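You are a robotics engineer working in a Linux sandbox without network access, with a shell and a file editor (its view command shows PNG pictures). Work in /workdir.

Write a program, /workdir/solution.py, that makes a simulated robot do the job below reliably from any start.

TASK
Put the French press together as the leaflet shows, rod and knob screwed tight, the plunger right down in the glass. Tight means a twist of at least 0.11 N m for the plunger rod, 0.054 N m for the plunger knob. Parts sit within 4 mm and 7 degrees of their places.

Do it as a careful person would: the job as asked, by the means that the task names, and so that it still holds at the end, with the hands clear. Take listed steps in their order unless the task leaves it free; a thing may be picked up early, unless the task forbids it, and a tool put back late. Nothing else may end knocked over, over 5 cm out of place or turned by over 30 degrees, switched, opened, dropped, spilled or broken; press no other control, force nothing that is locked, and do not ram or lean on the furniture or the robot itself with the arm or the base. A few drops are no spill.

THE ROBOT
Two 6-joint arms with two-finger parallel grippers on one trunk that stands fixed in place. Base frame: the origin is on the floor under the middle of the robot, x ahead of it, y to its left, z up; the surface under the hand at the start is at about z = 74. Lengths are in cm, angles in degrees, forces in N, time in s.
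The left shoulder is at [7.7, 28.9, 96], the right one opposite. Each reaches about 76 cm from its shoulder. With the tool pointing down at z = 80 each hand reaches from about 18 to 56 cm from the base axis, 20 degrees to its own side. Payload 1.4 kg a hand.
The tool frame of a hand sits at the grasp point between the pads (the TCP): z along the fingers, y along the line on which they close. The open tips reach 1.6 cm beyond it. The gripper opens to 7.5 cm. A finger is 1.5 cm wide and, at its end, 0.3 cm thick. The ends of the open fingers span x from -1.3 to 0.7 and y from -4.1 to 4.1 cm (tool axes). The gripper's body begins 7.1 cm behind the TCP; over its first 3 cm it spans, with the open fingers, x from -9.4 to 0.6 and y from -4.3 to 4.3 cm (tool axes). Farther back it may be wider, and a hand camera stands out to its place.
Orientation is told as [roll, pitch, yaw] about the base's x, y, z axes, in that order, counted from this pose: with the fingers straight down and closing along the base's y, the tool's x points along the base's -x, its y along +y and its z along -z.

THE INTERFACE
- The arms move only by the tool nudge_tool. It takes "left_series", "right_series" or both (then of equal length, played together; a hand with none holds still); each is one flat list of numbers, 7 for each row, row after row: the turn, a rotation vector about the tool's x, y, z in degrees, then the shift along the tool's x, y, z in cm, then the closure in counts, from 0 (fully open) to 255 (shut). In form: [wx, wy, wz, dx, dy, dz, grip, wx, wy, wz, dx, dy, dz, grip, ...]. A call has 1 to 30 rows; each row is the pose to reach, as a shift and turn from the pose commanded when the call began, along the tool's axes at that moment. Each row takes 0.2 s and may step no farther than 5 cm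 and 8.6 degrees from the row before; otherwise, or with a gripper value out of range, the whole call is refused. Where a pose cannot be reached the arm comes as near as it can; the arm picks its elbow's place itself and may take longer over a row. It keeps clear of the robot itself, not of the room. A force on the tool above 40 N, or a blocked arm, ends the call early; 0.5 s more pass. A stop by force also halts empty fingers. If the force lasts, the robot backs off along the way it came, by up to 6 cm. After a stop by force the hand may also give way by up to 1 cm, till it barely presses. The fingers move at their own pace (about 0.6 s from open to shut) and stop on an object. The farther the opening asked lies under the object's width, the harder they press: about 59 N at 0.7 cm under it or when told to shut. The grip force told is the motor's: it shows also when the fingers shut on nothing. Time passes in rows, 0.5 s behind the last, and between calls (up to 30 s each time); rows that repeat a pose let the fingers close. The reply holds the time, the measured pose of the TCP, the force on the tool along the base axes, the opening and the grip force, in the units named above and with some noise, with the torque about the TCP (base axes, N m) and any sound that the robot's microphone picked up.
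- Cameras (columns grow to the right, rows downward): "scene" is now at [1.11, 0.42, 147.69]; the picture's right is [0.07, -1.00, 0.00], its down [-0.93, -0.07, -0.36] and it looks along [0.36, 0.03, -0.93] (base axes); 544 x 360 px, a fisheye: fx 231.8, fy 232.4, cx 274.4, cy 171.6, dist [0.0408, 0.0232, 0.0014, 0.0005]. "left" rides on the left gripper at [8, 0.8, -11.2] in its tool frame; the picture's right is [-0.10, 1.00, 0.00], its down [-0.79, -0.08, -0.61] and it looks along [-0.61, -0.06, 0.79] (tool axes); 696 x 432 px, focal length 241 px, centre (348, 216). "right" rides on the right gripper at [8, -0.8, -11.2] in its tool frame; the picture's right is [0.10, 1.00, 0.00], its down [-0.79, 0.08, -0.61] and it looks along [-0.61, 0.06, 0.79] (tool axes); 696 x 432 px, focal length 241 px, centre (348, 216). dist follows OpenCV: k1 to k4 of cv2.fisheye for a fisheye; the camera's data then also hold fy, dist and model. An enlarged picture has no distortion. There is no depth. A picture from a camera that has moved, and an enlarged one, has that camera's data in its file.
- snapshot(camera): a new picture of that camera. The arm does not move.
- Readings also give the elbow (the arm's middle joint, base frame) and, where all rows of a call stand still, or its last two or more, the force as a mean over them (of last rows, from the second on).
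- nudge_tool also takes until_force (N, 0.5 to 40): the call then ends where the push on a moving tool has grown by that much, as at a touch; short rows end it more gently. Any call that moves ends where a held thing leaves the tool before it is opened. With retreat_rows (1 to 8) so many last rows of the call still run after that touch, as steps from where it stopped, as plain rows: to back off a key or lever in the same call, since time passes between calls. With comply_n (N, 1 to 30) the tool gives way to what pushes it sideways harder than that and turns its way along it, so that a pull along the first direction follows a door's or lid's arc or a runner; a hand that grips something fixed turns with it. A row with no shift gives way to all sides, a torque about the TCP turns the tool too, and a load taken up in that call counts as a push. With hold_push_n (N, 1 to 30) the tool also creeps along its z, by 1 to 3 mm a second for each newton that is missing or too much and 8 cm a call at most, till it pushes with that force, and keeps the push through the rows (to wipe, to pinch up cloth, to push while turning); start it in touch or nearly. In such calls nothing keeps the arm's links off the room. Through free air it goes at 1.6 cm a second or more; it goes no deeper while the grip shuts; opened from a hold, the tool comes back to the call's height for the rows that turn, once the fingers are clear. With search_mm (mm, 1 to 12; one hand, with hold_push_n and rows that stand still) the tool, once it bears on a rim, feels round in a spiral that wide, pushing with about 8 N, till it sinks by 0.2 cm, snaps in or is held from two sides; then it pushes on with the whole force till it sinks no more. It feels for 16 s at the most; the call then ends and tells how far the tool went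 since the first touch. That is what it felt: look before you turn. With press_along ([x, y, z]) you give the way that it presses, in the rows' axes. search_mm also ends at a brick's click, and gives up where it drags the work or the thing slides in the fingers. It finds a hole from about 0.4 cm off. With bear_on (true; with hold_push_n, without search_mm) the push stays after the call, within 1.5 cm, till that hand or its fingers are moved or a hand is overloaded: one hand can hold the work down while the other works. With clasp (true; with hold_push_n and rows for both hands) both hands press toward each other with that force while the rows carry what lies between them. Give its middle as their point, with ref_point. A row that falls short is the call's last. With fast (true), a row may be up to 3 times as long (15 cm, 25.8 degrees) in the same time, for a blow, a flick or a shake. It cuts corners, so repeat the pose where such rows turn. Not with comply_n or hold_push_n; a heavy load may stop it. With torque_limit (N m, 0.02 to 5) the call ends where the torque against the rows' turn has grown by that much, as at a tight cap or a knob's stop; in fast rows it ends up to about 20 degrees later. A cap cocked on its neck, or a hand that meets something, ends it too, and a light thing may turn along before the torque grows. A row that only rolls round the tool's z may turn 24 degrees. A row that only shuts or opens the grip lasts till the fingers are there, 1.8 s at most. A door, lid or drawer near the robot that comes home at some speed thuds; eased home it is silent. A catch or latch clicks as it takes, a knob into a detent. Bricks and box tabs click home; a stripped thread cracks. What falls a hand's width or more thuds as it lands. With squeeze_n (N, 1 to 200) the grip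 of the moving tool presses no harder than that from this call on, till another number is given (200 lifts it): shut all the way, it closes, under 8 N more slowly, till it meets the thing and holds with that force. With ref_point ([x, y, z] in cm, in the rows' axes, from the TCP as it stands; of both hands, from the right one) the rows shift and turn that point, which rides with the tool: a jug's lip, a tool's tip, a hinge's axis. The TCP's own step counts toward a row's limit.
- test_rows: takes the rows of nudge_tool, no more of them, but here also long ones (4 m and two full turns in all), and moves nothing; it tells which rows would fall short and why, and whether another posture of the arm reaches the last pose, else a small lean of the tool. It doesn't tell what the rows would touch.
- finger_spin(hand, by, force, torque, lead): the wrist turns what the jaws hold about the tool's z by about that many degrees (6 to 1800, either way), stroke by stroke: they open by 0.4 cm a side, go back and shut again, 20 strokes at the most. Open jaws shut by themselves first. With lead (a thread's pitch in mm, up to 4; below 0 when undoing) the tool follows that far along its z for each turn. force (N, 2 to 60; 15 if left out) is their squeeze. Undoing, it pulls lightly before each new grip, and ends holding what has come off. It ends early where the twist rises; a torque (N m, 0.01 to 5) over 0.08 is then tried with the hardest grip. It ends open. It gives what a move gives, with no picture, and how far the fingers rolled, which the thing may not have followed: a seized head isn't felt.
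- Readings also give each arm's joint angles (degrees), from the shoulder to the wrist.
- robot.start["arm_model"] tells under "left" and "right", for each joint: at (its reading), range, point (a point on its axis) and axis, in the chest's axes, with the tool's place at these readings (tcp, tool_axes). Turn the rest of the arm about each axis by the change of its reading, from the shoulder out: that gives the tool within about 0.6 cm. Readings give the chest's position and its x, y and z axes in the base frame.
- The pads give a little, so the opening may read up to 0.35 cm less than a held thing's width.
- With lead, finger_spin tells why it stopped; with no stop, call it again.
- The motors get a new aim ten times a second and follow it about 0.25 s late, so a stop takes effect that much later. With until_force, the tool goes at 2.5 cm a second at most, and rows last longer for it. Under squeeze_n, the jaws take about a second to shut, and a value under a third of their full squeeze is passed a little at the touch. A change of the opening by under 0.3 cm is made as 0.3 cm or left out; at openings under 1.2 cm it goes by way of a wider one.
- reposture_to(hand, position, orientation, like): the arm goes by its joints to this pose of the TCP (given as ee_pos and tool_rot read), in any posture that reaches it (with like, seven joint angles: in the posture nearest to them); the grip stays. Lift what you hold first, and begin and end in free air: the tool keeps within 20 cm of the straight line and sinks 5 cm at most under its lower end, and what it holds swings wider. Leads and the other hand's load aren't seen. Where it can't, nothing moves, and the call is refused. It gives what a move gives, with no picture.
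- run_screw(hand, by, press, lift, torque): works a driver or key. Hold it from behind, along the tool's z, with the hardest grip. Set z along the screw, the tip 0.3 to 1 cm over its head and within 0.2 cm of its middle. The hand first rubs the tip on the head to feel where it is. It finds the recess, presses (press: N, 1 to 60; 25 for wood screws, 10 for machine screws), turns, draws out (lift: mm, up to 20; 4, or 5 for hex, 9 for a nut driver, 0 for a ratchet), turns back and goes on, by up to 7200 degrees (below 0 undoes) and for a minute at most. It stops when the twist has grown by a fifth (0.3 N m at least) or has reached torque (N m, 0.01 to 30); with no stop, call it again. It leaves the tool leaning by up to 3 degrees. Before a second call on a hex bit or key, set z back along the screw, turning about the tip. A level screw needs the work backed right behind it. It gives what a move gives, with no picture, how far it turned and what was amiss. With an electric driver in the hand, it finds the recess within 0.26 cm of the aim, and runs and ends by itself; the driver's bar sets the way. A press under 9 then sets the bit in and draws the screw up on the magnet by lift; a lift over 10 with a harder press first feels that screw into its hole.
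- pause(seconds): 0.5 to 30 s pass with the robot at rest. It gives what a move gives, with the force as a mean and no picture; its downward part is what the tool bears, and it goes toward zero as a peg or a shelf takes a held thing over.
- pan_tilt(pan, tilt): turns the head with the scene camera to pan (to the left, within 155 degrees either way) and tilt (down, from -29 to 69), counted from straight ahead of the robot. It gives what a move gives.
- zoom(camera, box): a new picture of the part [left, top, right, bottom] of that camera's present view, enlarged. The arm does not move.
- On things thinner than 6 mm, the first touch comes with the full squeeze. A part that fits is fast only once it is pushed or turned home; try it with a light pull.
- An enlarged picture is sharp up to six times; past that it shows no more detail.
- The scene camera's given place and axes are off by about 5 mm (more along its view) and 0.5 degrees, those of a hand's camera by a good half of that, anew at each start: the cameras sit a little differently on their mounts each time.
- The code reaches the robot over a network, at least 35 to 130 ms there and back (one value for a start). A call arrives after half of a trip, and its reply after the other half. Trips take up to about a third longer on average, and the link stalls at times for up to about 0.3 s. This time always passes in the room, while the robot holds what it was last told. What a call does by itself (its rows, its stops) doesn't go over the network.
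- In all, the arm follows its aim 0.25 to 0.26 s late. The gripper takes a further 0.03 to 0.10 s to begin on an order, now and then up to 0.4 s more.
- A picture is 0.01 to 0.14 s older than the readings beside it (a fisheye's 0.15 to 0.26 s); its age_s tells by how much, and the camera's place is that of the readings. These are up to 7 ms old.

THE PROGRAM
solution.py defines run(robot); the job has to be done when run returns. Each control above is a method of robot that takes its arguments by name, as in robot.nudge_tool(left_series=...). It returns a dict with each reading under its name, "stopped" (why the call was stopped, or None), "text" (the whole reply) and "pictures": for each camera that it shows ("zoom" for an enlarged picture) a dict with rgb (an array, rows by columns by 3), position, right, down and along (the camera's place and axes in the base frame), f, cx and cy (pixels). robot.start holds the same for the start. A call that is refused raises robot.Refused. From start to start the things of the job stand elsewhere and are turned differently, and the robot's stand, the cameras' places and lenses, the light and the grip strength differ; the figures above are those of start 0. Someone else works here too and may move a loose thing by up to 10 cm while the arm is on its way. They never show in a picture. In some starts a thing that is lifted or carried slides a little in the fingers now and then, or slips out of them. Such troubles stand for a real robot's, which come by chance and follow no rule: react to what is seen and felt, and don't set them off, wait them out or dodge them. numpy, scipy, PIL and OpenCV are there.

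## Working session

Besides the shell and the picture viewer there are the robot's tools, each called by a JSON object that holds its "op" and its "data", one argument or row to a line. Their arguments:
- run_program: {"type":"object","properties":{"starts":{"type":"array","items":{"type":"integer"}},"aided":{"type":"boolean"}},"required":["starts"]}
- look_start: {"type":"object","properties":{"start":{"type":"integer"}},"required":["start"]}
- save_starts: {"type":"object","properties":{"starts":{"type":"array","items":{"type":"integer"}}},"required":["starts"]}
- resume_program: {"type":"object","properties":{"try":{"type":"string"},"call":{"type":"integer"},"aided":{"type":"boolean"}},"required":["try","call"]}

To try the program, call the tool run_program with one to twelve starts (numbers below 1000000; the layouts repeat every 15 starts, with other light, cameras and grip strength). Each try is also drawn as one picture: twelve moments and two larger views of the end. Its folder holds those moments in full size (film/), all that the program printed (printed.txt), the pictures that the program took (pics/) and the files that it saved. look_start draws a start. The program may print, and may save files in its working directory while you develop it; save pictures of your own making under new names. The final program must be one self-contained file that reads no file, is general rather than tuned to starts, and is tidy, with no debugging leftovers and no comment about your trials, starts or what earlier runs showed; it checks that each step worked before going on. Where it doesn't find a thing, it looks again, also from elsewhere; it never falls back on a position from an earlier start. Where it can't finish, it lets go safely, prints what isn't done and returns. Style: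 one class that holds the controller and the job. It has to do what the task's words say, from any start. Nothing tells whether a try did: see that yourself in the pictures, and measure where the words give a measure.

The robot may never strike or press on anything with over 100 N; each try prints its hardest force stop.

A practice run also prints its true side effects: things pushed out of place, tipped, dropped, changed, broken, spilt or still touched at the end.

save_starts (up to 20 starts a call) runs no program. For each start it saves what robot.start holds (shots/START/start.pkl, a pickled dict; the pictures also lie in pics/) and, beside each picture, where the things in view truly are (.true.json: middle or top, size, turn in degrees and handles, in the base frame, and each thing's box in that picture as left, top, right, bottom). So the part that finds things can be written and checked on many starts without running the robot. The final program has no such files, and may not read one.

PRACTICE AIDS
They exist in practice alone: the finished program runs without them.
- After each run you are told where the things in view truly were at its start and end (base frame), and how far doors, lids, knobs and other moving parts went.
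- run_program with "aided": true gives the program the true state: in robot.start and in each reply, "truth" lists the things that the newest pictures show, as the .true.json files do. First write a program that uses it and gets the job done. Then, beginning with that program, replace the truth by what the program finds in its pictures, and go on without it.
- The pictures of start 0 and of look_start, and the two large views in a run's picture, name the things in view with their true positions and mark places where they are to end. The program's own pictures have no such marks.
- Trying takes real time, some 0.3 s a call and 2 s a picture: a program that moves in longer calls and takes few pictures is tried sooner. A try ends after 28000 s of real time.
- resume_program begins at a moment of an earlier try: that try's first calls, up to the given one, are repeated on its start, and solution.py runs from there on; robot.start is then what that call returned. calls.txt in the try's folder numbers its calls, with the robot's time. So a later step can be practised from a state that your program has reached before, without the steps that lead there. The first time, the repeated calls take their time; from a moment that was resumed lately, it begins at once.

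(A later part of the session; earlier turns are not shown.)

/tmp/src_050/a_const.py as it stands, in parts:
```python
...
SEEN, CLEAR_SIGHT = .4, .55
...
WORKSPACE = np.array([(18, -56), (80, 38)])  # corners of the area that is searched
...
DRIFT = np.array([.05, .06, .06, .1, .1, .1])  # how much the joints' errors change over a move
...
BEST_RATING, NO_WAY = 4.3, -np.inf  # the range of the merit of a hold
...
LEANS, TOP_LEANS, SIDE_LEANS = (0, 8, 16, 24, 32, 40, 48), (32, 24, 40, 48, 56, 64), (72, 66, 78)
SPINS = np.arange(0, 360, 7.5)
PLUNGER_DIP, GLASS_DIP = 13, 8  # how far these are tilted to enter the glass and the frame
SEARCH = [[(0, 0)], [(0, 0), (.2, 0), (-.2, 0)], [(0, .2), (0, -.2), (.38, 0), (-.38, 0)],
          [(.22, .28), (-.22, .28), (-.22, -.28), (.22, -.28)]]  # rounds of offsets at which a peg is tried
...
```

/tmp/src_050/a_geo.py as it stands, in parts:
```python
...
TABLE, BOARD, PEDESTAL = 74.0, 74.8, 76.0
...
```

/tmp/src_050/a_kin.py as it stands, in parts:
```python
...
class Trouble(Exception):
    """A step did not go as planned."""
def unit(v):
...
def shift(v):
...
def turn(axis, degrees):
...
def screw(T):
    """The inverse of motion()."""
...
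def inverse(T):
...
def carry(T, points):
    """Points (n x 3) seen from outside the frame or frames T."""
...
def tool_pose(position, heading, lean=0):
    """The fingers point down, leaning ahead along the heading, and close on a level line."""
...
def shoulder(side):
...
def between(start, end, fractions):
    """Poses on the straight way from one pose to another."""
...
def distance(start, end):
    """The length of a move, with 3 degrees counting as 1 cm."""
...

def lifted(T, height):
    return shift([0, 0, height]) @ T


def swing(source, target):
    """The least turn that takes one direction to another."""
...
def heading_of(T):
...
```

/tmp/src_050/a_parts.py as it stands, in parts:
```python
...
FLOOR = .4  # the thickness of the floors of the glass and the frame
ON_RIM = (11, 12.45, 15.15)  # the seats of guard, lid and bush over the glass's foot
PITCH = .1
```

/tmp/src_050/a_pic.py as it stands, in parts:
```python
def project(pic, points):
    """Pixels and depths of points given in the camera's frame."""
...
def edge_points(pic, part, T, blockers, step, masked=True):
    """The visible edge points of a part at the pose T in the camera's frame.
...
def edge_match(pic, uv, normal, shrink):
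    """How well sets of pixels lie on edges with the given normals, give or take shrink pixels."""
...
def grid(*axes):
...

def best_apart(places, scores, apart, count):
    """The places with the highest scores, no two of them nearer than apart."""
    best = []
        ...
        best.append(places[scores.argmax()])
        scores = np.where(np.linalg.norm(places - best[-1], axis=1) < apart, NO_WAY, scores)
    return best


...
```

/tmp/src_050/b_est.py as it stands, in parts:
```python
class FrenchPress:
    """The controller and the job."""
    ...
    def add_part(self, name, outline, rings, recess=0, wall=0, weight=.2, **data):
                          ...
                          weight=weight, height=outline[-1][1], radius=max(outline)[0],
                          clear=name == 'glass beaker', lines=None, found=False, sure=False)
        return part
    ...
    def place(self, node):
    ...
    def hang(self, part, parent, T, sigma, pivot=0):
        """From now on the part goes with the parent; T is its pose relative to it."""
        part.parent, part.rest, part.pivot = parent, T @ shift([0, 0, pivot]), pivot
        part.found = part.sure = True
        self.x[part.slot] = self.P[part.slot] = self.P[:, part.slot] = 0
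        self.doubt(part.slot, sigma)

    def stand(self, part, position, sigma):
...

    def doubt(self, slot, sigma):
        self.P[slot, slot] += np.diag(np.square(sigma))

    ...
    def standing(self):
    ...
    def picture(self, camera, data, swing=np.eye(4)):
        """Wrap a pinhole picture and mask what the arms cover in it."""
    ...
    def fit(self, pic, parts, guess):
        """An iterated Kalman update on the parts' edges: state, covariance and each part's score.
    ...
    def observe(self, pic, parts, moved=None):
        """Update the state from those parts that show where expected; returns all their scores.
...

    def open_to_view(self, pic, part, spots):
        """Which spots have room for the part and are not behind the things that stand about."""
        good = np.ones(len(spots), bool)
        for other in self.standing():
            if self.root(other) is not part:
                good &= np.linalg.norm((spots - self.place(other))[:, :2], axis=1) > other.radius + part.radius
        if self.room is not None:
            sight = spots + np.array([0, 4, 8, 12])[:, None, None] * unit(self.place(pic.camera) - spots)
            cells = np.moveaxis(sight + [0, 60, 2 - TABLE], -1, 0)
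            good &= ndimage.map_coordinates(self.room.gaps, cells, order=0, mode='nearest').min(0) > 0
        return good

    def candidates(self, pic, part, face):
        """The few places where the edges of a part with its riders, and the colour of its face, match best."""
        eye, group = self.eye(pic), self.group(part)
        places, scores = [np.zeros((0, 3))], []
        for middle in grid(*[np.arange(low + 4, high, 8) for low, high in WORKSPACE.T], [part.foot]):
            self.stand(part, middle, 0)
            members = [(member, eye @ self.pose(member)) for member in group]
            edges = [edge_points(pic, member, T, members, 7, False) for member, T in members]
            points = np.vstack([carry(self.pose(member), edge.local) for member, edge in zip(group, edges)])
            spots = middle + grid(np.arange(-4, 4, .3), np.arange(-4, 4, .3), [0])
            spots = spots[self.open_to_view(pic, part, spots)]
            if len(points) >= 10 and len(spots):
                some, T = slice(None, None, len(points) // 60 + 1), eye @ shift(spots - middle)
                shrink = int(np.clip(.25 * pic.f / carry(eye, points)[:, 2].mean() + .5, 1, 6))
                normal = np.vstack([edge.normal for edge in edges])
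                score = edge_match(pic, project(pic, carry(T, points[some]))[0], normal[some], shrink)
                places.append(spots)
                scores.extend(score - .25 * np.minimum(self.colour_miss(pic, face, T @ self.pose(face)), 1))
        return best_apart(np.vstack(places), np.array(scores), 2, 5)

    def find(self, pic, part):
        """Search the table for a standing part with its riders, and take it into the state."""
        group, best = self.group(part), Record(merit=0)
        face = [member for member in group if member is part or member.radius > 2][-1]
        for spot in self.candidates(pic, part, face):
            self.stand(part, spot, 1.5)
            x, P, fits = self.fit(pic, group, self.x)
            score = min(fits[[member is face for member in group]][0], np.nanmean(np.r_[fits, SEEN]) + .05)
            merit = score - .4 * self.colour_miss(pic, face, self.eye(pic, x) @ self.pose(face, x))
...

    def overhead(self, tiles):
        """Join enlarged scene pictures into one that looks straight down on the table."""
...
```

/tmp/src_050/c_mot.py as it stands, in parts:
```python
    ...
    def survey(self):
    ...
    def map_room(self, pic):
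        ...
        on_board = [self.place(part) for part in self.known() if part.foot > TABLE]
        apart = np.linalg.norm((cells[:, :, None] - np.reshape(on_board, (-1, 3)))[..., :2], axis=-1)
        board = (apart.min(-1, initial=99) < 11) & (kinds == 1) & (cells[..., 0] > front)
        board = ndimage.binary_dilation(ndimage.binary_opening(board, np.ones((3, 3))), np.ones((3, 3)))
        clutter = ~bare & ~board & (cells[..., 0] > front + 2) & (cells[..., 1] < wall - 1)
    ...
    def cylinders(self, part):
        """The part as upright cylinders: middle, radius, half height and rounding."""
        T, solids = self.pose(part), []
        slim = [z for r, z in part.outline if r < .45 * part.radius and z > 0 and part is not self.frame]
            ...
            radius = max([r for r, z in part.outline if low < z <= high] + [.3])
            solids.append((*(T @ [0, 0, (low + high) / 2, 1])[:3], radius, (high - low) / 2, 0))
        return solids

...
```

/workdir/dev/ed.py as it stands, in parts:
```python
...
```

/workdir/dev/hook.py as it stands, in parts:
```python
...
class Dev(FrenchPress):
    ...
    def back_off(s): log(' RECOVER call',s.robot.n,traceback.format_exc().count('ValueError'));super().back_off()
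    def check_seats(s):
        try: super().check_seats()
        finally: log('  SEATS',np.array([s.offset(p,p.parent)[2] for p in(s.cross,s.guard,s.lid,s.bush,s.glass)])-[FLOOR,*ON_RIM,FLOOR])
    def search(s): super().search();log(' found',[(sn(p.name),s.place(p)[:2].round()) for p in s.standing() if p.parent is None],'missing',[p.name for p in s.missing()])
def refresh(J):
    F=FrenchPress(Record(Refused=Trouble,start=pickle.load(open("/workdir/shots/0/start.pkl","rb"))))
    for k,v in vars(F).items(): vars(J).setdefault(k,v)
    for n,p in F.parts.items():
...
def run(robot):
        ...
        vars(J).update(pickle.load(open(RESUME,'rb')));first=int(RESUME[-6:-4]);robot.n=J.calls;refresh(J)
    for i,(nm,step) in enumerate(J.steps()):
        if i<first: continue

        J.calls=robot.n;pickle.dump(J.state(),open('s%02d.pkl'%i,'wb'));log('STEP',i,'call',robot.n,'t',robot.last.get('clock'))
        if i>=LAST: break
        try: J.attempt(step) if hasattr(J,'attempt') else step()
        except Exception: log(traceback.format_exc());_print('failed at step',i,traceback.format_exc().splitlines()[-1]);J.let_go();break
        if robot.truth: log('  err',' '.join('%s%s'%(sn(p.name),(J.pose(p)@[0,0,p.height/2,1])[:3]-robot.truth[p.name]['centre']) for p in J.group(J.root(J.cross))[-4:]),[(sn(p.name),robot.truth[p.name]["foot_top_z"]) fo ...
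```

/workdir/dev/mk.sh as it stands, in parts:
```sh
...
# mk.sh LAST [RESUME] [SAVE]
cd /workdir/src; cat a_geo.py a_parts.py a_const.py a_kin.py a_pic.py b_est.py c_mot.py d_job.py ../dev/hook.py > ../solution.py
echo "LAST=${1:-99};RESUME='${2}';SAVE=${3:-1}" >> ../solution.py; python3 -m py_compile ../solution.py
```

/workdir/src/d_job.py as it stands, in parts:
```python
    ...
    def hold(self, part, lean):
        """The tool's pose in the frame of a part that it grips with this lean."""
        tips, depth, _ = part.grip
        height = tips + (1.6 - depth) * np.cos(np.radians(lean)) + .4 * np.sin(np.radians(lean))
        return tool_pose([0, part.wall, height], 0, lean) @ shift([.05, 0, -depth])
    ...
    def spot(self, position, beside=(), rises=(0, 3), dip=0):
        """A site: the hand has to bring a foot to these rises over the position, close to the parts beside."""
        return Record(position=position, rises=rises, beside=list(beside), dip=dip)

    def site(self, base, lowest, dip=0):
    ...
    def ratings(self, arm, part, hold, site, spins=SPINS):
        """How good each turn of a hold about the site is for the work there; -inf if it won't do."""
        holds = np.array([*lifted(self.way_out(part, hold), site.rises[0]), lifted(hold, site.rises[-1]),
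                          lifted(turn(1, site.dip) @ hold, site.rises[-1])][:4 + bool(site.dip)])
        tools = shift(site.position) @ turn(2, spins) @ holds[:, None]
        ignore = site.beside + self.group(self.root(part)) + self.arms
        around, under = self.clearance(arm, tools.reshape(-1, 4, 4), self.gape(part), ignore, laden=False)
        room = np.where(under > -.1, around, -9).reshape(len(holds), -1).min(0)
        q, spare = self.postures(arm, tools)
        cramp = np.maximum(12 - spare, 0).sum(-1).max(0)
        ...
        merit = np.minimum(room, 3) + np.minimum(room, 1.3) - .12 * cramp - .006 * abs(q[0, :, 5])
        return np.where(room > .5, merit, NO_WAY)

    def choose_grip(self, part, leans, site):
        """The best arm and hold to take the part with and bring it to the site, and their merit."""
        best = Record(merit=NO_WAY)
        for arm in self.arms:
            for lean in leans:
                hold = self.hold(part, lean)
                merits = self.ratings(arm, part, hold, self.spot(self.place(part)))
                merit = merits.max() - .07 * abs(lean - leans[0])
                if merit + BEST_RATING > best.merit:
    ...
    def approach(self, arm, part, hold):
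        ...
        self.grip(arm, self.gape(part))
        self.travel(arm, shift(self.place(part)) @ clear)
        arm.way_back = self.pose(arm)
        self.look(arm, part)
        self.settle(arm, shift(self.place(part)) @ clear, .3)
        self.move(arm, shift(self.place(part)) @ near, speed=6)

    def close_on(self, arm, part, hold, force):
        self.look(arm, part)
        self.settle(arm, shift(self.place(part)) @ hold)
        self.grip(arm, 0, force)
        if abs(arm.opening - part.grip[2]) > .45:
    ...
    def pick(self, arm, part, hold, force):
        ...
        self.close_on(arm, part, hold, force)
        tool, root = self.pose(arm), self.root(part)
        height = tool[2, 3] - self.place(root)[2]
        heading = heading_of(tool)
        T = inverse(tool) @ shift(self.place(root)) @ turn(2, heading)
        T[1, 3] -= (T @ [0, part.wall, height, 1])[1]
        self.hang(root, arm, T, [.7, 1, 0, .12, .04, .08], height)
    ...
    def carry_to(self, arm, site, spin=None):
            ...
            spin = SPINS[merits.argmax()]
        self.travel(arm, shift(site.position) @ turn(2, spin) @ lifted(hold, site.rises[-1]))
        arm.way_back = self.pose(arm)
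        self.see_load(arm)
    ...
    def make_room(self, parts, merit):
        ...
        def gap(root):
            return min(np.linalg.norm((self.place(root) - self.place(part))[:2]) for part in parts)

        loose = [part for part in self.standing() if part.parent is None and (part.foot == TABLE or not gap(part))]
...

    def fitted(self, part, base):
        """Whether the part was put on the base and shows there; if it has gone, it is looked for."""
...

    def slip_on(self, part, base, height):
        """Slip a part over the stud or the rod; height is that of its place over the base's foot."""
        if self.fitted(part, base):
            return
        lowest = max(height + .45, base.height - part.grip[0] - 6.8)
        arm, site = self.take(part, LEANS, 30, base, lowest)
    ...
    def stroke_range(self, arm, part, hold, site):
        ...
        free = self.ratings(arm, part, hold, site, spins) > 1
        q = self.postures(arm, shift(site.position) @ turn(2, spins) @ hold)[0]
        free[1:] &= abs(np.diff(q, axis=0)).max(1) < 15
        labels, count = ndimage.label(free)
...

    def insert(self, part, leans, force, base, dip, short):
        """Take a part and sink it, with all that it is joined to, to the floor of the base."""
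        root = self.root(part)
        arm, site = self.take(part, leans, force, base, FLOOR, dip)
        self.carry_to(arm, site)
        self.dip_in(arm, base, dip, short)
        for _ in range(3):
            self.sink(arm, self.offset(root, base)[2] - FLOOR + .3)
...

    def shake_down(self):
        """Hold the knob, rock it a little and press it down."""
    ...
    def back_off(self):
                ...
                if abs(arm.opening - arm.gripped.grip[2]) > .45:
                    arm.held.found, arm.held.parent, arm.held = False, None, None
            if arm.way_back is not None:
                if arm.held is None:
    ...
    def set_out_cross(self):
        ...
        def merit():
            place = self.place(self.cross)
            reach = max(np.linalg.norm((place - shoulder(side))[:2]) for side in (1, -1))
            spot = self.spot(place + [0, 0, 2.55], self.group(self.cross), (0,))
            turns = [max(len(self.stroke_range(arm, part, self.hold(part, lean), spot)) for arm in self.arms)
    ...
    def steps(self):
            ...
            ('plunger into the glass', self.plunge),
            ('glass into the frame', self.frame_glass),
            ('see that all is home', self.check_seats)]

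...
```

View /tmp/a.png

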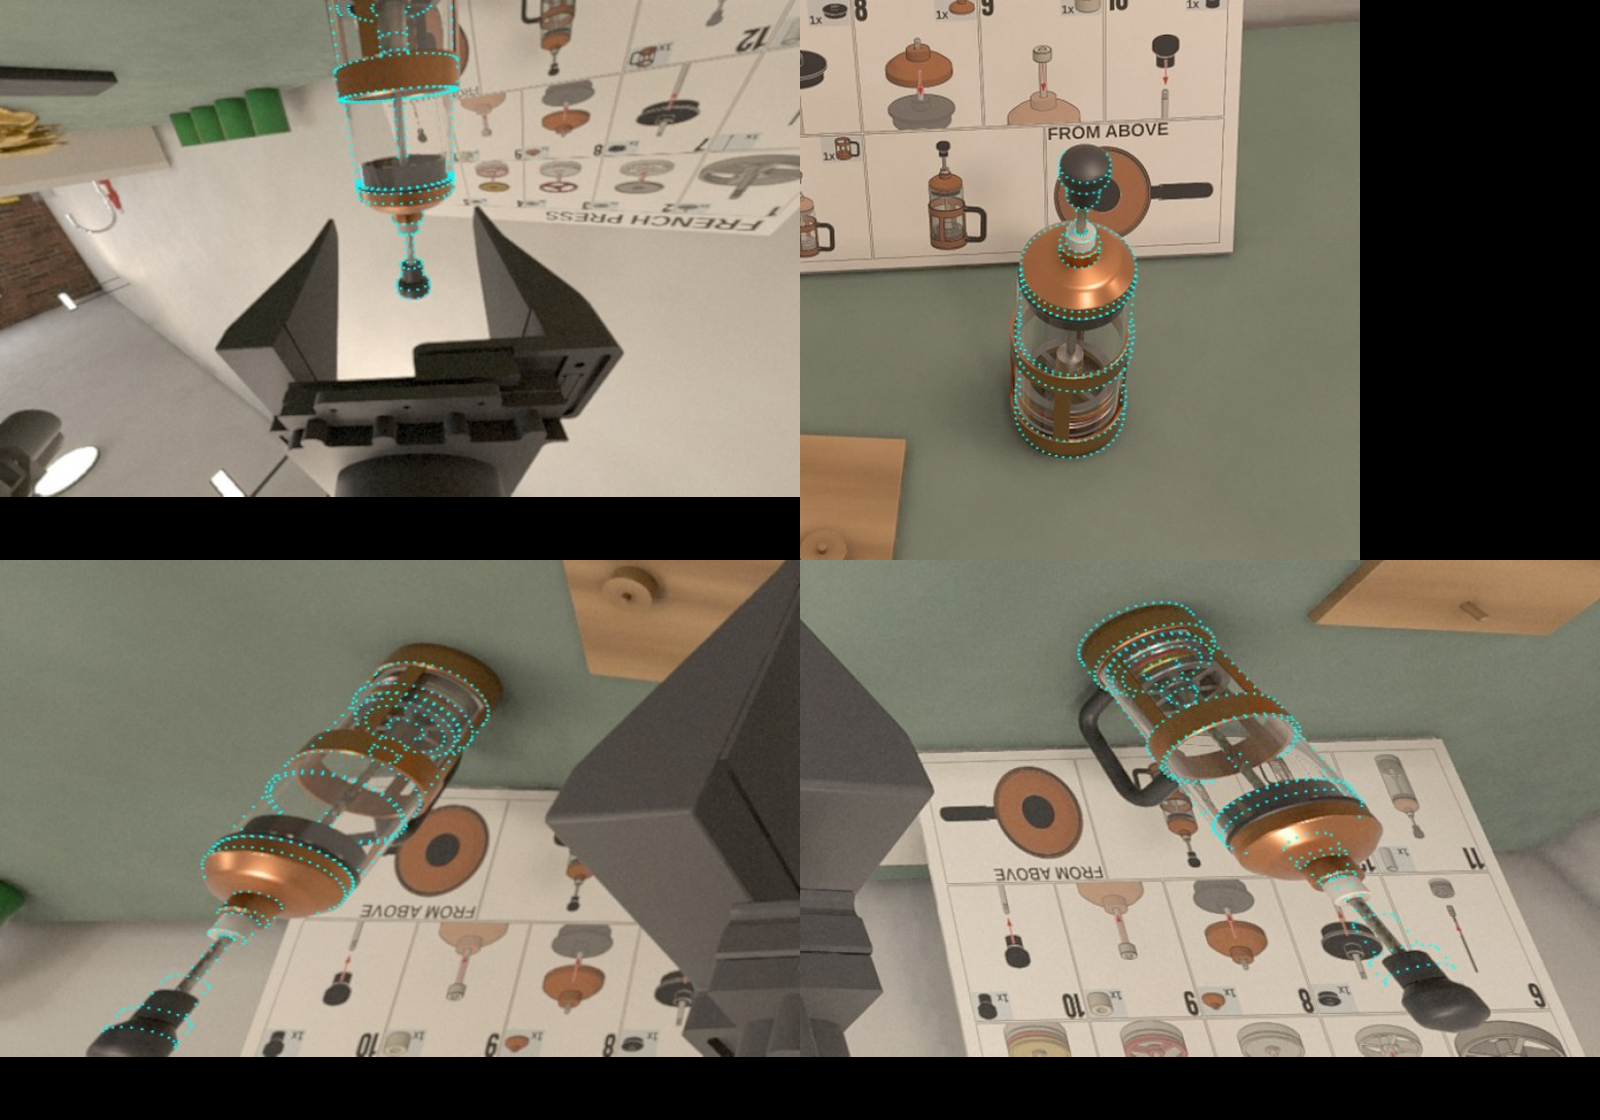

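```bash
cd /workdir; for s in 1005 1006 1007 1008 1009 1012 1014 1015 1017 1018 1019; do echo $s $(sed -n '/STEP 15/,$p' runs/050_start$s/log.txt | grep -E 'STEP 16|SINK|LOWER| IN ' | sed 's/\[[^]]*\]//g; s/call.*//' ); done; python3 - <<'EOF'
exec(open('/workdir/dev/ed.py').read())
sub('src/a_const.py',
("SPINS = np.arange(0, 360, 7.5)\n","TOPPLED_LEANS = (72, 64, 80, -55)  # for a part that lies on its side, counted from its axis\nSPINS = np.arange(0, 360, 7.5)\n"))
sub('src/a_parts.py',
("ON_RIM = (11, 12.45, 15.15)  # the seats of guard, lid and bush over the glass's foot\n",
 "ON_RIM = (11, 1.45, 2.7)  # the seats of the guard on the glass, the lid on the guard and the bush on the lid\n"))
sub('src/b_est.py',
("lines=None, found=False, sure=False)","lines=None, found=False, sure=False, fell_from=None)"),
("""        part.found = part.sure = True
""","""        part.found = part.sure = True
        if parent is not None:
            part.fell_from = None
"""),
("""    def doubt(self, slot, sigma):
""","""    def lose(self, part):
        \"\"\"The part has fallen off what it went with.\"\"\"
        part.fell_from = self.place(part)
        part.parent, part.found, part.sure = None, False, False

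    def toppled(self, part):
        return self.pose(part)[2, 2] < .7

    def doubt(self, slot, sigma):
"""))
cut('src/b_est.py',"    def open_to_view(","    def overhead(",'''    def open_to_view(self, pic, part, spots):
        """Which spots have room for the part and are not behind the things that stand about."""
        good = np.ones(len(spots), bool)
        for other in self.standing():
            if self.root(other) is not part:
                least = other.radius + part.radius if part.fell_from is None else min(other.radius, part.radius, 2)
                good &= apart(spots, self.place(other)) > least
        if self.room is not None:
            sight = spots + np.array([0, 4, 8, 12])[:, None, None] * unit(self.place(pic.camera) - spots)
            cells = np.moveaxis(sight + [0, 60, 2 - TABLE], -1, 0)
            good &= ndimage.map_coordinates(self.room.gaps, cells, order=0, mode='nearest').min(0) > 0
        return good

    def search_poses(self, part):
        """A coarse grid of poses for the part: upright, and near where it fell also propped up or toppled."""
        middles = grid(*[np.arange(low + 4, high, 8) for low, high in WORKSPACE.T], [part.foot])
        if part.fell_from is None:
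            return shift(middles)
        middles[:, 2], group = BOARD, self.group(part)
        ways = [*turn(2, np.arange(0, 360, 60)) @ turn(1, 14)]
        if part.clear or min(member.radius for member in group) < 2:
            step = min(20, 85 / max(member.height for member in group))
            ways += [*lifted(turn(2, np.arange(0, 360, step)) @ turn(1, 90), part.radius + TABLE - BOARD)]
        near = middles[apart(middles, part.fell_from) < 13]
        return [*shift(middles), *(shift(middle) @ way for middle in near for way in ways)]

    def unlikely(self, part, spots):
        """A handicap for matches that are far from where the part fell."""
        return 0 if part.fell_from is None else np.clip(.01 * apart(spots, part.fell_from) - .08, 0, .15)

    def candidates(self, pic, part, face):
        """The few poses, as six numbers, at which the edges of a part and the colour of its face match best."""
        eye, group = self.eye(pic), self.group(part)
        poses, scores = [np.zeros((0, 6))], []
        for pose in self.search_poses(part):
            self.hang(part, None, pose, np.zeros(6))
            members = [(member, eye @ self.pose(member)) for member in group]
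            edges = [edge_points(pic, member, T, members, 7, False) for member, T in members]
            points = np.vstack([carry(self.pose(member), edge.local) for member, edge in zip(group, edges)])
            steps = grid(np.arange(-4, 4, .3), np.arange(-4, 4, .3), [0])
            steps = steps[self.open_to_view(pic, part, pose[:3, 3] + steps)]
            if len(points) >= 10 and len(steps):
                some, T = slice(None, None, len(points) // 60 + 1), eye @ shift(steps)
                shrink = int(np.clip(.25 * pic.f / carry(eye, points)[:, 2].mean() + .5, 1, 6))
                normal = np.vstack([edge.normal for edge in edges])
                score = edge_match(pic, project(pic, carry(T, points[some]))[0], normal[some], shrink)
                score -= .25 * np.minimum(self.colour_miss(pic, face, T @ self.pose(face)), 1)
                poses.append(screw(pose) + np.pad(steps, ((0, 0), (3, 0))))
                scores.extend(score - self.unlikely(part, pose[:3, 3] + steps))
        return best_apart(np.vstack(poses), np.array(scores), 2, 5 if part.fell_from is None else 15)

    def find(self, pic, part):
        """Search the table for a loose part with its riders, and take it into the state."""
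        group, best, fallen = self.group(part), Record(merit=0), part.fell_from is not None
        face = [member for member in group if member is part or member.radius > 2][-1]
        sigma = [6, 6, 0, 1.5, 1.5, 1] if fallen else [0, 0, 0, 1.5, 1.5, .01]
        for pose in map(motion, self.candidates(pic, part, face)):
            self.hang(part, None, pose, sigma)
            x, P, fits = self.fit(pic, group, self.x)
            score = min(fits[[member is face for member in group]][0], np.nanmean(np.r_[fits, SEEN]) + .05)
            merit = score - .4 * self.colour_miss(pic, face, self.eye(pic, x) @ self.pose(face, x))
            merit -= self.unlikely(part, pose[:3, 3])
            if merit > best.merit:
                best = Record(merit=merit, pose=pose, x=x, P=P)
        if best.merit > SEEN:
            self.hang(part, None, best.pose, sigma)
            self.x, self.P = best.x, best.P
        part.found = best.merit > SEEN
        part.sure = best.merit > CLEAR_SIGHT and pic.camera is self.scene and not fallen

''')
sub('src/a_kin.py',
("def lifted(T, height):","def apart(a, b):\n    \"\"\"The level distance between points.\"\"\"\n    return np.linalg.norm((a - b)[..., :2], axis=-1)\n\n\ndef lifted(T, height):"))
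sub('src/a_pic.py',
("def best_apart(places, scores, apart, count):\n    \"\"\"The places with the highest scores, no two of them nearer than apart.\"\"\"",
 "def best_apart(places, scores, gap, count):\n    \"\"\"The places with the highest scores, no two of them nearer than the gap.\"\"\""),
("axis=1) < apart, NO_WAY","axis=1) < gap, NO_WAY"))
sub('src/c_mot.py',
("""        apart = np.linalg.norm((cells[:, :, None] - np.reshape(on_board, (-1, 3)))[..., :2], axis=-1)
        board = (apart.min(-1, initial=99) < 11) & (kinds == 1) & (cells[..., 0] > front)
""","""        near = apart(cells[:, :, None], np.reshape(on_board, (-1, 3))).min(-1, initial=99) < 11
        board = near & (kinds == 1) & (cells[..., 0] > front)
"""),
("""        \"\"\"The part as upright cylinders: middle, radius, half height and rounding.\"\"\"
""","""        \"\"\"The part as upright cylinders: middle, radius, half height and rounding; as balls if it is toppled.\"\"\"
"""),
("""            solids.append((*(T @ [0, 0, (low + high) / 2, 1])[:3], radius, (high - low) / 2, 0))
""","""            if self.toppled(part):
                heights = np.linspace(low, high, int((high - low) / 2) + 2)
                solids += [(*(T @ [0, 0, z, 1])[:3], 0, 0, radius) for z in heights]
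            else:
                solids.append((*(T @ [0, 0, (low + high) / 2, 1])[:3], radius, (high - low) / 2, 0))
"""))
sub('src/d_job.py',
("""        \"\"\"The tool's pose in the frame of a part that it grips with this lean.\"\"\"
        tips, depth, _ = part.grip
""","""        \"\"\"The tool's pose in the frame of a part that it grips with this lean, the tips not below the table.\"\"\"
        tips, depth, width = part.grip
        if self.toppled(part):
            depth = max(depth, 1.65 - width / 2)
        elif self.place(part)[2] < (BOARD + PEDESTAL) / 2:
            tips = max(tips, -.05)
"""),
("""        return Record(position=position, rises=rises, beside=list(beside), dip=dip)
""","""        return Record(pose=shift(position), rises=rises, beside=list(beside), dip=dip)
"""),
("""        holds = np.array([*lifted(self.way_out(part, hold), site.rises[0]), lifted(hold, site.rises[-1]),
                          lifted(turn(1, site.dip) @ hold, site.rises[-1])][:4 + bool(site.dip)])
        tools = shift(site.position) @ turn(2, spins) @ holds[:, None]
""","""        low, high = (lifted(site.pose, site.rises[i]) @ turn(2, spins) for i in (0, -1))
        tools = np.array([*(low @ T for T in self.way_out(part, hold)), high @ hold,
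                          high @ turn(1, site.dip) @ hold][:4 + bool(site.dip)])
"""),
("""        room = np.where(under > -.1, around, -9).reshape(len(holds), -1).min(0)
""","""        room, under = (gaps.reshape(len(tools), -1).min(0) for gaps in (around, under))
"""),
("""        return np.where(room > .5, merit, NO_WAY)
""","""        good = (room > .5) & (under > (-.1 if part.fell_from is None else -.5))
        return np.where(good, merit + 5 * np.minimum(under, 0), NO_WAY)
"""),
("""        best = Record(merit=NO_WAY)
        for arm in self.arms:
            for lean in leans:
                hold = self.hold(part, lean)
                merits = self.ratings(arm, part, hold, self.spot(self.place(part)))
""","""        best, source = Record(merit=NO_WAY), self.spot(self.place(part))
        source.pose, leans = self.pose(part), TOPPLED_LEANS if self.toppled(part) else leans
        for arm in self.arms:
            for lean in leans:
                hold = self.hold(part, lean)
                merits = self.ratings(arm, part, hold, source)
"""),
("        self.travel(arm, shift(self.place(part)) @ clear)\n","        self.travel(arm, self.pose(part) @ clear)\n"),
("        self.settle(arm, shift(self.place(part)) @ clear, .3)\n        self.move(arm, shift(self.place(part)) @ near, speed=6)\n",
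 "        self.settle(arm, self.pose(part) @ clear, .3)\n        self.move(arm, self.pose(part) @ near, speed=6)\n"),
("        self.settle(arm, shift(self.place(part)) @ hold)\n","        self.settle(arm, self.pose(part) @ hold)\n"),
("""        tool, root = self.pose(arm), self.root(part)
        height = tool[2, 3] - self.place(root)[2]
        heading = heading_of(tool)
        T = inverse(tool) @ shift(self.place(root)) @ turn(2, heading)
""","""        root = self.root(part)
        tool = inverse(self.pose(root)) @ self.pose(arm)
        height, heading = tool[2, 3], heading_of(tool)
        T = inverse(tool) @ turn(2, heading)
"""),
("        self.travel(arm, shift(site.position) @ turn(2, spin) @ lifted(hold, site.rises[-1]))\n",
 "        self.travel(arm, site.pose @ turn(2, spin) @ lifted(hold, site.rises[-1]))\n"),
("        q = self.postures(arm, shift(site.position) @ turn(2, spins) @ hold)[0]\n",
 "        q = self.postures(arm, site.pose @ turn(2, spins) @ hold)[0]\n"),
("            return min(np.linalg.norm((self.place(root) - self.place(part))[:2]) for part in parts)\n",
 "            return min(apart(self.place(root), self.place(part)) for part in parts)\n"),
("            reach = max(np.linalg.norm((place - shoulder(side))[:2]) for side in (1, -1))\n",
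 "            reach = max(apart(place, shoulder(side)) for side in (1, -1))\n"),
("""        if self.fitted(part, base):
            return
        lowest =""","""        if self.fitted(part, base, height):
            return
        lowest ="""),
("""        if self.fitted(part, base):
            return
        arm, site = self.take(part, LEANS[2:]""","""        if self.fitted(part, base, base.height - .4):
            return
        arm, site = self.take(part, LEANS[2:]"""),
("""                    arm.held.found, arm.held.parent, arm.held = False, None, None
""","""                    self.lose(arm.held)
                    arm.held = None
"""))
cut('src/d_job.py',"    def fitted(","    def slip_on(",'''    def fitted(self, part, base, seat):
        """Whether the part shows on its seat, where it was put or may have fallen; if not, it is looked for."""
        if part.fell_from is not None and not part.sure and apart(part.fell_from, self.place(base)) < 3:
            self.mount(part, base, seat, [0, 0, 0, 0, 0, .15])
        if part.parent is not base:
            return False
        point = self.place(part) + [0, 0, part.height / 2]
        scores = self.best_scores(self.views(point, 6), self.standing(), part)
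        if np.fmax.reduce([scores[member.name] for member in self.group(part)]) <= SEEN + .1:
            self.lose(part)
            self.survey()
            self.search()
        return part.parent is base

''')
cut('src/d_job.py',"    def insert(","    def shake_down(",'''    def seat(self, arm, base):
        """Sink the load to the floor of the base; where it catches, swing its foot this way and that."""
        for aside in sum(SEARCH[1:], []):
            self.sink(arm, self.offset(arm.held, base)[2] - FLOOR + .3)
            height = self.offset(arm.held, base)[2]
            if height < FLOOR + .6:
                break
            goal = self.over(arm, base, height + .5)
            foot = self.place(base) + [0, 0, height] - goal[:3, 3]
            goal[:3, :3] = swing(foot, foot + 1.3 * np.r_[aside, 0])[:3, :3] @ goal[:3, :3]
            self.glide(arm, goal, 3)
        if height > FLOOR + 2.5:
            raise Trouble('the %s sticks in the %s' % (arm.held.name, base.name))

    def insert(self, part, leans, force, base, dip, short):
        """Take a part and put it, with all that it is joined to, into the base; returns the arm, still there."""
        root = self.root(part)
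        arm, site = self.take(part, leans, force, base, FLOOR, dip)
        *aside, height = self.offset(root, base)
        if np.hypot(*aside) > 1 or height > base.height - 1:
            self.carry_to(arm, site)
            self.dip_in(arm, base, dip, short)
        self.seat(arm, base)
        self.release(arm, part)
        self.mount(root, base, FLOOR, [0, 0, 0, 0, 0, .3])
        return arm

    def seats(self):
        """The loose members of the finished press: what each rests on, and how high."""
        bases = self.frame, self.glass, self.glass, self.guard, self.lid
        return list(zip((self.glass, self.cross, self.guard, self.lid, self.bush), bases, (FLOOR, FLOOR, *ON_RIM)))

    def plunge(self):
        """Put the plunger into the glass, on whose rim the guard, lid and bush stay behind."""
        arm = None
        if not self.fitted(self.cross, self.glass, FLOOR):
            arm = self.insert(self.knob, TOP_LEANS, 200, self.glass, PLUNGER_DIP, .5)
        for seat in self.seats()[2:]:
            self.mount(*seat)
        if arm:
            self.look(arm, self.knob)
            self.withdraw(arm, self.knob)

    def frame_glass(self):
        if not self.fitted(self.glass, self.frame, FLOOR):
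            arm = self.insert(self.glass, SIDE_LEANS, 40, self.frame, GLASS_DIP, .2)
            self.withdraw(arm, self.glass)
        self.check_seats()

    def measure_seats(self, pics):
        """How far each loose member sits above its seat; each of the lower ones is also tried as caught."""
        prior, best = (self.x, self.P), Record(merit=NO_WAY)
        for caught in None, self.glass, self.cross, self.guard:
            self.x, self.P = map(np.copy, prior)
            for part, base, height in self.seats():
                self.mount(part, base, height, [0, 0, 0, 0, 0, .3])
                self.x[part.slot.stop - 1] = part is caught
            merit = np.nanmean([list(self.observe(pic, self.standing()).values()) for pic in pics])
            if merit > best.merit:
                best = Record(merit=merit + .02 * (caught is None), x=self.x, P=self.P)
        self.x, self.P = best.x, best.P
        return [self.offset(part, base)[2] - height for part, base, height in self.seats()]

    def check_seats(self):
        """See that all is home. If not, shake the plunger down, or leave the glass to be put in again."""
        self.park_both()
        pics = self.views(self.place(self.guard), 7)
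        glass_gap, *gaps = self.measure_seats(pics)
        if glass_gap > .45:
            self.stand(self.glass, self.place(self.glass), .1)
            raise Trouble('the glass is not right down in the frame')
        scores = self.best_scores(pics, self.standing())
        if max(gaps) > .45 or not all(scores[part.name] > SEEN for part in (self.knob, self.lid)):
            self.shake_down()
            raise Trouble('the parts of the press are not all home')

''')
sub('src/d_job.py',
("""            ('glass into the frame', self.frame_glass),
            ('see that all is home', self.check_seats)]""","""            ('glass into the frame, and all parts home', self.frame_glass)]"""))
EOF
grep -n "position" src/d_job.py | head -20; python3 dev/plan.py runs/047_start12/s01.pkl | tail -20
```

```text
1005 LOWER IN SINK 9.5 of 10.4 SINK 0.6 of 1.5 SINK 0.6 of 1.4 STEP 16 LOWER IN SINK 5.5 of 7.0 SINK 1.5 of 1.8
1006 LOWER LOWER IN SINK 3.4 of 10.3 SINK 7.1 of 7.5 STEP 16 LOWER IN SINK 6.6 of 6.8
1007 LOWER IN SINK 9.8 of 10.2 STEP 16 LOWER IN SINK 6.8 of 7.1
1008 LOWER IN SINK 6.5 of 10.3 SINK 4.0 of 4.4 STEP 16 LOWER IN SINK 6.4 of 6.7
1009 LOWER IN SINK 0.4 of 10.6 SINK 10.3 of 10.8 STEP 16 LOWER IN SINK 6.0 of 6.7
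1012 LOWER IN SINK 10.0 of 10.3 STEP 16 LOWER IN SINK 5.6 of 7.0 SINK 1.5 of 1.7
1014 LOWER IN SINK 9.8 of 10.2 STEP 16 LOWER IN SINK 5.1 of 6.7 SINK 0.5 of 1.8 SINK 1.2 of 1.6
1015 LOWER IN SINK 9.7 of 10.2 STEP 16 LOWER IN SINK 5.6 of 7.0 SINK 0.4 of 1.8 SINK 0.4 of 1.8
1017 LOWER IN SINK 10.1 of 10.5 STEP 16 LOWER IN SINK 6.7 of 7.1
1018 LOWER IN SINK 9.7 of 10.1 STEP 16 LOWER IN SINK 6.5 of 6.8
1019 LOWER IN SINK 7.6 of 9.0 SINK -0.0 of 1.4 SINK 0.0 of 1.4 STEP 16 LOWER IN SINK 6.4 of 6.9
24:    def spot(self, position, beside=(), rises=(0, 3), dip=0):
25:        """A site: the hand has to bring a foot to these rises over the position, close to the parts beside."""
26:        return Record(pose=shift(position), rises=rises, beside=list(beside), dip=dip)
178:    def put_down(self, arm, position):
180:        self.carry_to(arm, self.spot(position))
181:        self.move(arm, self.aligned(arm, shift(position + [0, 0, .6])), speed=6)
182:        self.glide(arm, self.aligned(arm, shift(position - [0, 0, .15]), False), 3)
185:        self.stand(part, np.r_[T[:2, 3], position[2]], .3)
186:        part.foot = position[2]
047_start12 cro:l0 ->(31,2) sil:l0/6.9 spa:l16/5.7 gol:l0/7.6 spi:l0/7.4 rod:l32/7.5[24] turn:l202 turn:l60 gua:r16/7.5 lid:l0/5.4 bus:r16/7.3 kno:r16/8.4[18] turn:l202 bea:r0 ->(34,-36) kno:r40/8.0 bea:l72/8.6 11s
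```

```bash
cd /workdir; cat > dev/seats.py <<'EOF'
exec(open('/workdir/dev/h.py').read())
def ld(run,k):
    J,pic,parts=load(f'runs/{run}/o{k:03d}.pkl')
    for p in J.parts.values(): vars(p).setdefault('fell_from',None)
    return J,pic
for run in sys.argv[1:]:
    L=open(f'runs/{run}/log.txt').read().splitlines();i=[n for n,l in enumerate(L) if l.startswith('STEP 17')][0]
    first=[int(l.split()[0][1:]) for l in L[i:] if l.startswith('  o')];K=ld(run,first[1])[0]
    prev=[l for l in L[:i] if l.startswith('  o')];c=prev[-1].split()[1]
    J=ld(run,int([l for l in prev if l.split()[1]==c][0].split()[0][1:]))[0]
    for x,y in zip(J.arms,K.arms):
        J.doubt(x.zeros,DRIFT*np.sqrt(abs(x.q-y.q).max()/30+.5));x.q,x.slack,x.opening=y.q,y.slack,y.opening
    pics=[]
    for k in first[1:]:
        p=ld(run,k)[1];cam=J.scene if p.camera.name=='scene' else (J.left if p.camera.name=='left' else J.right).camera
        if cam is J.scene: J.scene.rest=p.camera.rest
        pics.append(J.picture(cam,dict(rgb=p.rgb,f=p.f,cx=p.centre[0]+.5,cy=p.centre[1]+.5)))
    f=J.observe;S=[]
    def g(*a): r=f(*a);S.append(list(r.values()));return r
    J.observe=g;t=time.time();gaps=J.measure_seats(pics)
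    print(run,len(pics),np.array(gaps),'merits',np.nanmean(np.reshape(S,(4,-1)),1).round(3)*100,'%.0fs'%(time.time()-t),flush=True)
EOF
(python3 dev/seats.py 050_start10{15,05,06,07,08,09} > /tmp/r1.txt 2>&1 &); python3 dev/seats.py 050_start10{12,14,17,18,19} 047_start11; sleep 15; cat /tmp/r1.txt
```

```text
050_start1012 3 [ 0.12 -0.1   0.02 -0.02 -0.03] merits [69.6 63.8 63.2 65.6] 22s
050_start1014 3 [ 0.14 -0.13 -0.03  0.09 -0.14] merits [61.9 57.  57.  61.3] 27s
050_start1017 3 [ 0.12 -0.08  0.01 -0.02  0.  ] merits [66.7 58.1 61.4 58.9] 25s
050_start1018 3 [ 0.13 -0.11  0.   -0.01 -0.05] merits [66.5 60.3 59.3 62.1] 19s
050_start1019 3 [ 0.17 -0.08  0.05 -0.03 -0.03] merits [70.2 60.1 63.9 62.3] 22s
047_start11 3 [ 0.15 -0.05  0.03  0.    0.01] merits [66.  66.2 62.  66. ] 24s
050_start1015 3 [ 1.3  -0.15  0.03  0.   -0.02] merits [48.5 60.4 54.2 56.4] 25s
050_start1005 3 [ 0.08 -0.08  0.07 -0.01 -0.07] merits [61.9 62.4 58.6 55.3] 26s
050_start1006 3 [ 0.12 -0.07  0.01 -0.02  0.  ] merits [63.6 62.  58.1 56.4] 23s
050_start1007 3 [ 0.22 -0.11 -0.01  0.   -0.05] merits [63.8 63.4 57.2 58.2] 19s
050_start1008 3 [ 0.15 -0.07  0.02 -0.02  0.01] merits [68.7 68.8 67.8 63.6] 21s
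050_start1009 3 [ 0.19 -0.06 -0.   -0.   -0.01] merits [66.1 57.1 59.9 65.1] 25s
```

```bash
cd /workdir; python3 - <<'EOF'
exec(open('/workdir/dev/ed.py').read())
cut('dev/hook.py',"    def check_seats(s):","    def search(s)",'''    def measure_seats(s,pics): g=super().measure_seats(pics);log('  SEATS',np.array(g));return g
    plan={};step=0
    def wants(s,arm,mode):
        if arm.held is not None and s.plan.get(s.step)==mode: del s.plan[s.step];return True
    def drop(s,arm,mode,to=None):
        log(' DROP',mode,arm.held.name,s.place(arm.held));arm.closure=0
        if to is not None: s.move(arm,to)
        s.grip(arm,7.5);s.robot.pause(seconds=1);arm.way_back=lifted(s.pose(arm),8);s.move(arm,arm.way_back);raise Trouble('test drop')
    def travel(s,arm,goal):
        if s.wants(arm,'lift'): s.drop(arm,'lift')
        if s.wants(arm,'travel'):
            P=[s.pose(arm)]+s.route(arm,goal);W=[(i,T) for i,(a,b) in enumerate(zip(P,P[1:])) for T in between(a,b,np.linspace(0,1,int(distance(a,b))+2))]
            k=s.rng.integers(len(W));s.move(arm,*P[1:W[k][0]+1],W[k][1]);s.drop(arm,'travel',W[min(k+3,len(W)-1)][1])
        if s.wants(arm,'topple'):
            p=arm.held;tilt={'plunger knob':50,'guide bush':75}.get(p.name,25);h=s.present_hold(arm);lean=np.degrees(np.arccos(-h[2,2]))+tilt
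            G=np.array([tool_pose(sp+[0,0,h[2,3]+1.5+4.5*(lean>50)],hd,lean) for sp in s.free_spots(p)[:4] for hd in s.rng.permutation(np.arange(-90,91,30))])
            ok=np.minimum(*s.clearance(arm,G,arm.opening,laden=False))>1
            super().travel(arm,G[ok.argmax()]);s.drop(arm,'topple')
        super().travel(arm,goal)
    def line_up(s,arm,base,dip=0):
        if s.wants(arm,'over'): s.settle(arm,shift(np.r_[s.rng.normal(0,.15,2),0])@s.over(arm,base,base.height+1.5+.05*dip,dip=dip));s.drop(arm,'over')
        super().line_up(arm,base,dip)
''')
sub('dev/hook.py',
("    def search(s): super().search();log(' found',[(sn(p.name),s.place(p)[:2].round()) for p in s.standing() if p.parent is None],'missing',[p.name for p in s.missing()])",
 """    def search(s):
        super().search();log(' found',*['%s%s'%(sn(p.name),s.place(p)[:2].round()) for p in s.standing() if p.parent is None],'missing',[p.name for p in s.missing()])
        for p in s.parts.values():
            if p.fell_from is not None: log(' FALLEN',p.name,p.found,p.sure,(s.pose(p)@[0,0,p.height/2,1])[:3],'axis',s.pose(p)[:3,2],'true',{k:v for k,v in s.robot.truth.get(p.name,{}).items() if k in('centre','foot_top_z')})"""),
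("""    for i,(nm,step) in enumerate(J.steps()):
        if i<first: continue
""","""    skip=();last=LAST
    if DROPS:
        J.rng=R=np.random.default_rng(int(1000*abs(sum(robot.start['left_ee_pos']))+77*robot.start['pictures']['scene']['rgb'].mean()));c=lambda *a:a[R.integers(len(a))]
        if R.random()<.5: J.plan={**{i:c('travel','travel','travel','over','lift') for i in(2,3,4,5)},1:c('travel',0),6:c('travel','topple','over')};last=7
        else: J.plan={6:c('topple',0),9:c('travel','over',0),10:c('travel','over',0),11:c('travel','topple'),12:c('travel','topple','topple'),15:c('travel','over',0),16:c('travel','over',0)};skip=(2,3,4,5,7,8,13)
        log('PLAN',J.plan)
    for i,(nm,step) in enumerate(J.steps()):
        if i<first or i in skip: continue
        J.step=i
"""),
("        if i>=LAST: break","        if i>=last: break"),
("        except Exception: log(traceback.format_exc());_print('failed at step',i,traceback.format_exc().splitlines()[-1]);J.let_go();break",
 """        except Exception:
            log(traceback.format_exc());_print('failed at step',i,traceback.format_exc().splitlines()[-1]);J.let_go()
            if DROPS and i in(2,3,4,5,9,10,11):
                for p in J.parts.values():
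                    if p.fell_from is not None: p.fell_from=None;p.parent=None;p.found=False
                J.missing=lambda:[p for p in FrenchPress.missing(J) if p.fell_from is not None];continue
            break"""))
EOF
sed -i 's/SAVE=${3:-1}"/SAVE=${3:-1};DROPS=${4:-0}"/' dev/mk.sh; cat dev/mk.sh; grep -n "def state" dev/hook.py
```

```text
#!/bin/bash
# mk.sh LAST [RESUME] [SAVE]
cd /workdir/src; cat a_geo.py a_parts.py a_const.py a_kin.py a_pic.py b_est.py c_mot.py d_job.py ../dev/hook.py > ../solution.py
echo "LAST=${1:-99};RESUME='${2}';SAVE=${3:-1};DROPS=${4:-0}" >> ../solution.py; python3 -m py_compile ../solution.py
31:    def state(s): return {k:v for k,v in vars(s).items() if k not in('robot','troubles')}
```

```bash
cd /workdir; python3 - <<'EOF'
exec(open('/workdir/dev/ed.py').read())
sub('dev/hook.py',("""                for p in J.parts.values():
                    if p.fell_from is not None: p.fell_from=None;p.parent=None;p.found=False
                J.missing=lambda:[p for p in FrenchPress.missing(J) if p.fell_from is not None];continue
""","""                for p in J.parts.values():
                    if p.fell_from is not None: p.fell_from=None;p.parent=None;p.found=False;J.gone+=(p.name,)
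                continue
"""),("    plan={};step=0\n","    plan={};step=0;gone=()\n    def missing(s): return [p for p in super().missing() if p.name not in s.gone]\n"))
EOF
cat > /tmp/t1.py <<'EOF'
exec(open('/workdir/dev/h.py').read())
def fix(J):
    for p in J.parts.values(): vars(p).setdefault('fell_from',None)
    return J
R=fix(load('runs/050_start1011/s02.pkl')).room
for k in (20,23):
    J,pic,_=load('runs/050_start1011/o%03d.pkl'%k);fix(J);J.room=R;J.silver.fell_from=np.array([35,-2,80.]);J.silver.found=False
    t=time.time();J.find(pic,J.silver);print(k,J.silver.found,J.place(J.silver),'%.1fs'%(time.time()-t))
J,pic,_=load('runs/050_start1011/o020.pkl');fix(J);J.room=R
for p in J.rod,J.knob,J.red:
    p.fell_from=J.place(p);p.found=False;t=time.time();J.find(pic,p);print(p.name,p.found,J.place(p)-p.fell_from,J.pose(p)[:3,2],'%.1fs'%(time.time()-t))
for run,st,name,base in (('050_start1008','s06','plunger rod','cross plate'),('050_start1008','s12','plunger knob','plunger rod'),('050_start1008','s11','guide bush','plunger rod')):
  for d in range(0,360,45):
    J=fix(load(f'runs/{run}/{st}.pkl'));parked(J);p=J.parts[name];b=J.parts[base];J.hang(p,None,shift([42,-12,74+p.radius])@turn(2,d)@turn(1,92 if p is J.rod else 90)@shift([0,0,-p.height/2]),np.zeros(6));p.fell_from=np.zeros(3)
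    site=J.site(b,b.height if p is not J.bush else 9.7);g=J.choose_grip(p,LEANS,site);out=''
    if g.merit>NO_WAY:
        arm=g.arm;T=J.pose(p)@g.hold
        try:
            r0=len(J.route(arm,J.pose(p)@J.way_out(p,g.hold)[-1]))
            arm.q=J.aim(arm,lifted(T,3)[None])[0];arm.opening=p.grip[2];tool=g.hold;J.hang(p,arm,inverse(tool)@turn(2,heading_of(tool)),np.zeros(6),tool[2,3]);arm.held=arm.gripped=p
            h=J.present_hold(arm);m=J.ratings(arm,p,h,site);n=len(J.stroke_range(arm,p,h,site))
            out=(arm.name,round(np.degrees(np.arccos(-g.hold[2,2]))),T[2,2].round(2),r0,'stroke',n,'route',len(J.route(arm,site.pose@turn(2,SPINS[m.argmax()])@lifted(h,site.rises[-1]))))
        except Trouble as e: out=e
    print(name,d,'%.1f'%g.merit,out,flush=True)
EOF
python3 /tmp/t1.py
```

```text
20 True [33.89 -1.85 74.83] 1.3s
23 False [37.  -1.4 74.8] 1.0s
plunger rod True [ 0.13  0.07 -0.22] [0.01 0.   1.  ] 4.9s
plunger knob True [ 0.28 -0.11 -0.64] [ 0.08 -0.03  1.  ] 1.8s
red spacer True [ 0.76  0.31 -1.09] [-0.01 -0.02  1.  ] 1.1s
plunger rod 0 -inf 
plunger rod 45 4.7 ('left', 80, np.float64(-0.94), 3, 'stroke', 8, 'route', 3)
plunger rod 90 7.4 ('right', 80, np.float64(-0.98), 3, 'stroke', 2, 'route', 3)
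plunger rod 135 5.6 ('right', 80, np.float64(-0.94), 3, 'stroke', 2, 'route', 3)
plunger rod 180 -1.9 ('right', 55, np.float64(-0.79), 3, 'stroke', 6, 'route', 3)
plunger rod 225 5.9 ('left', 80, np.float64(-0.94), 3, 'stroke', 8, 'route', 3)
plunger rod 270 6.2 ('right', 72, np.float64(-0.87), 3, 'stroke', 5, 'route', 3)
plunger rod 315 -inf 
plunger knob 0 2.9 ('right', 80, np.float64(-0.95), 4, 'stroke', 12, 'route', 3)
plunger knob 45 4.1 ('right', 80, np.float64(-0.95), 3, 'stroke', 12, 'route', 3)
plunger knob 90 6.9 ('right', 72, np.float64(-0.95), 3, 'stroke', 13, 'route', 3)
plunger knob 135 -4.7 ('left', 55, np.float64(-0.79), 3, 'stroke', 1, 'route', 3)
plunger knob 180 -2.1 ('right', 55, np.float64(-0.81), 3, 'stroke', 4, 'route', 3)
plunger knob 225 2.9 ('left', 80, np.float64(-0.95), 2, 'stroke', 11, 'route', 3)
plunger knob 270 3.4 ('right', 72, np.float64(-0.92), 3, 'stroke', 13, 'route', 4)
plunger knob 315 -inf 
guide bush 0 3.9 ('right', 80, np.float64(-0.95), 4, 'stroke', 2, 'route', 3)
guide bush 45 5.5 ('right', 80, np.float64(-0.95), 2, 'stroke', 2, 'route', 3)
guide bush 90 7.6 ('right', 80, np.float64(-0.98), 2, 'stroke', 2, 'route', 3)
guide bush 135 -3.7 ('left', 55, np.float64(-0.79), 4, 'stroke', 1, 'route', 3)
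guide bush 180 -2.6 ('right', 55, np.float64(-0.81), 3, 'stroke', 5, 'route', 3)
guide bush 225 4.1 ('left', 80, np.float64(-0.95), 3, 'stroke', 9, 'route', 4)
guide bush 270 4.6 ('right', 80, np.float64(-0.95), 3, 'stroke', 2, 'route', 4)
guide bush 315 -inf 
```

```bash
cd /workdir; python3 - <<'EOF'
exec(open('/workdir/dev/ed.py').read())
sub('src/d_job.py',("""        if part.fell_from is not None and not part.sure and apart(part.fell_from, self.place(base)) < 3:
            self.mount(part, base, seat, [0, 0, 0, 0, 0, .15])
""","""        if part.fell_from is not None:
            if apart(self.place(part) if part.sure else part.fell_from, self.place(base)) < 2:
                self.mount(part, base, seat, [0, 0, 0, 0, 0, .15])
"""))
EOF
dev/mk.sh 99 '' 1 1; tail -1 solution.py; cp -r src /tmp/src_051; rm -rf runs/0[0-3]*/pics runs/04[1-5]*/pics; df -h . | tail -1
```

```text
LAST=99;RESUME='';SAVE=1;DROPS=1
/dev/vda        252G   20G   62G  24% /
```

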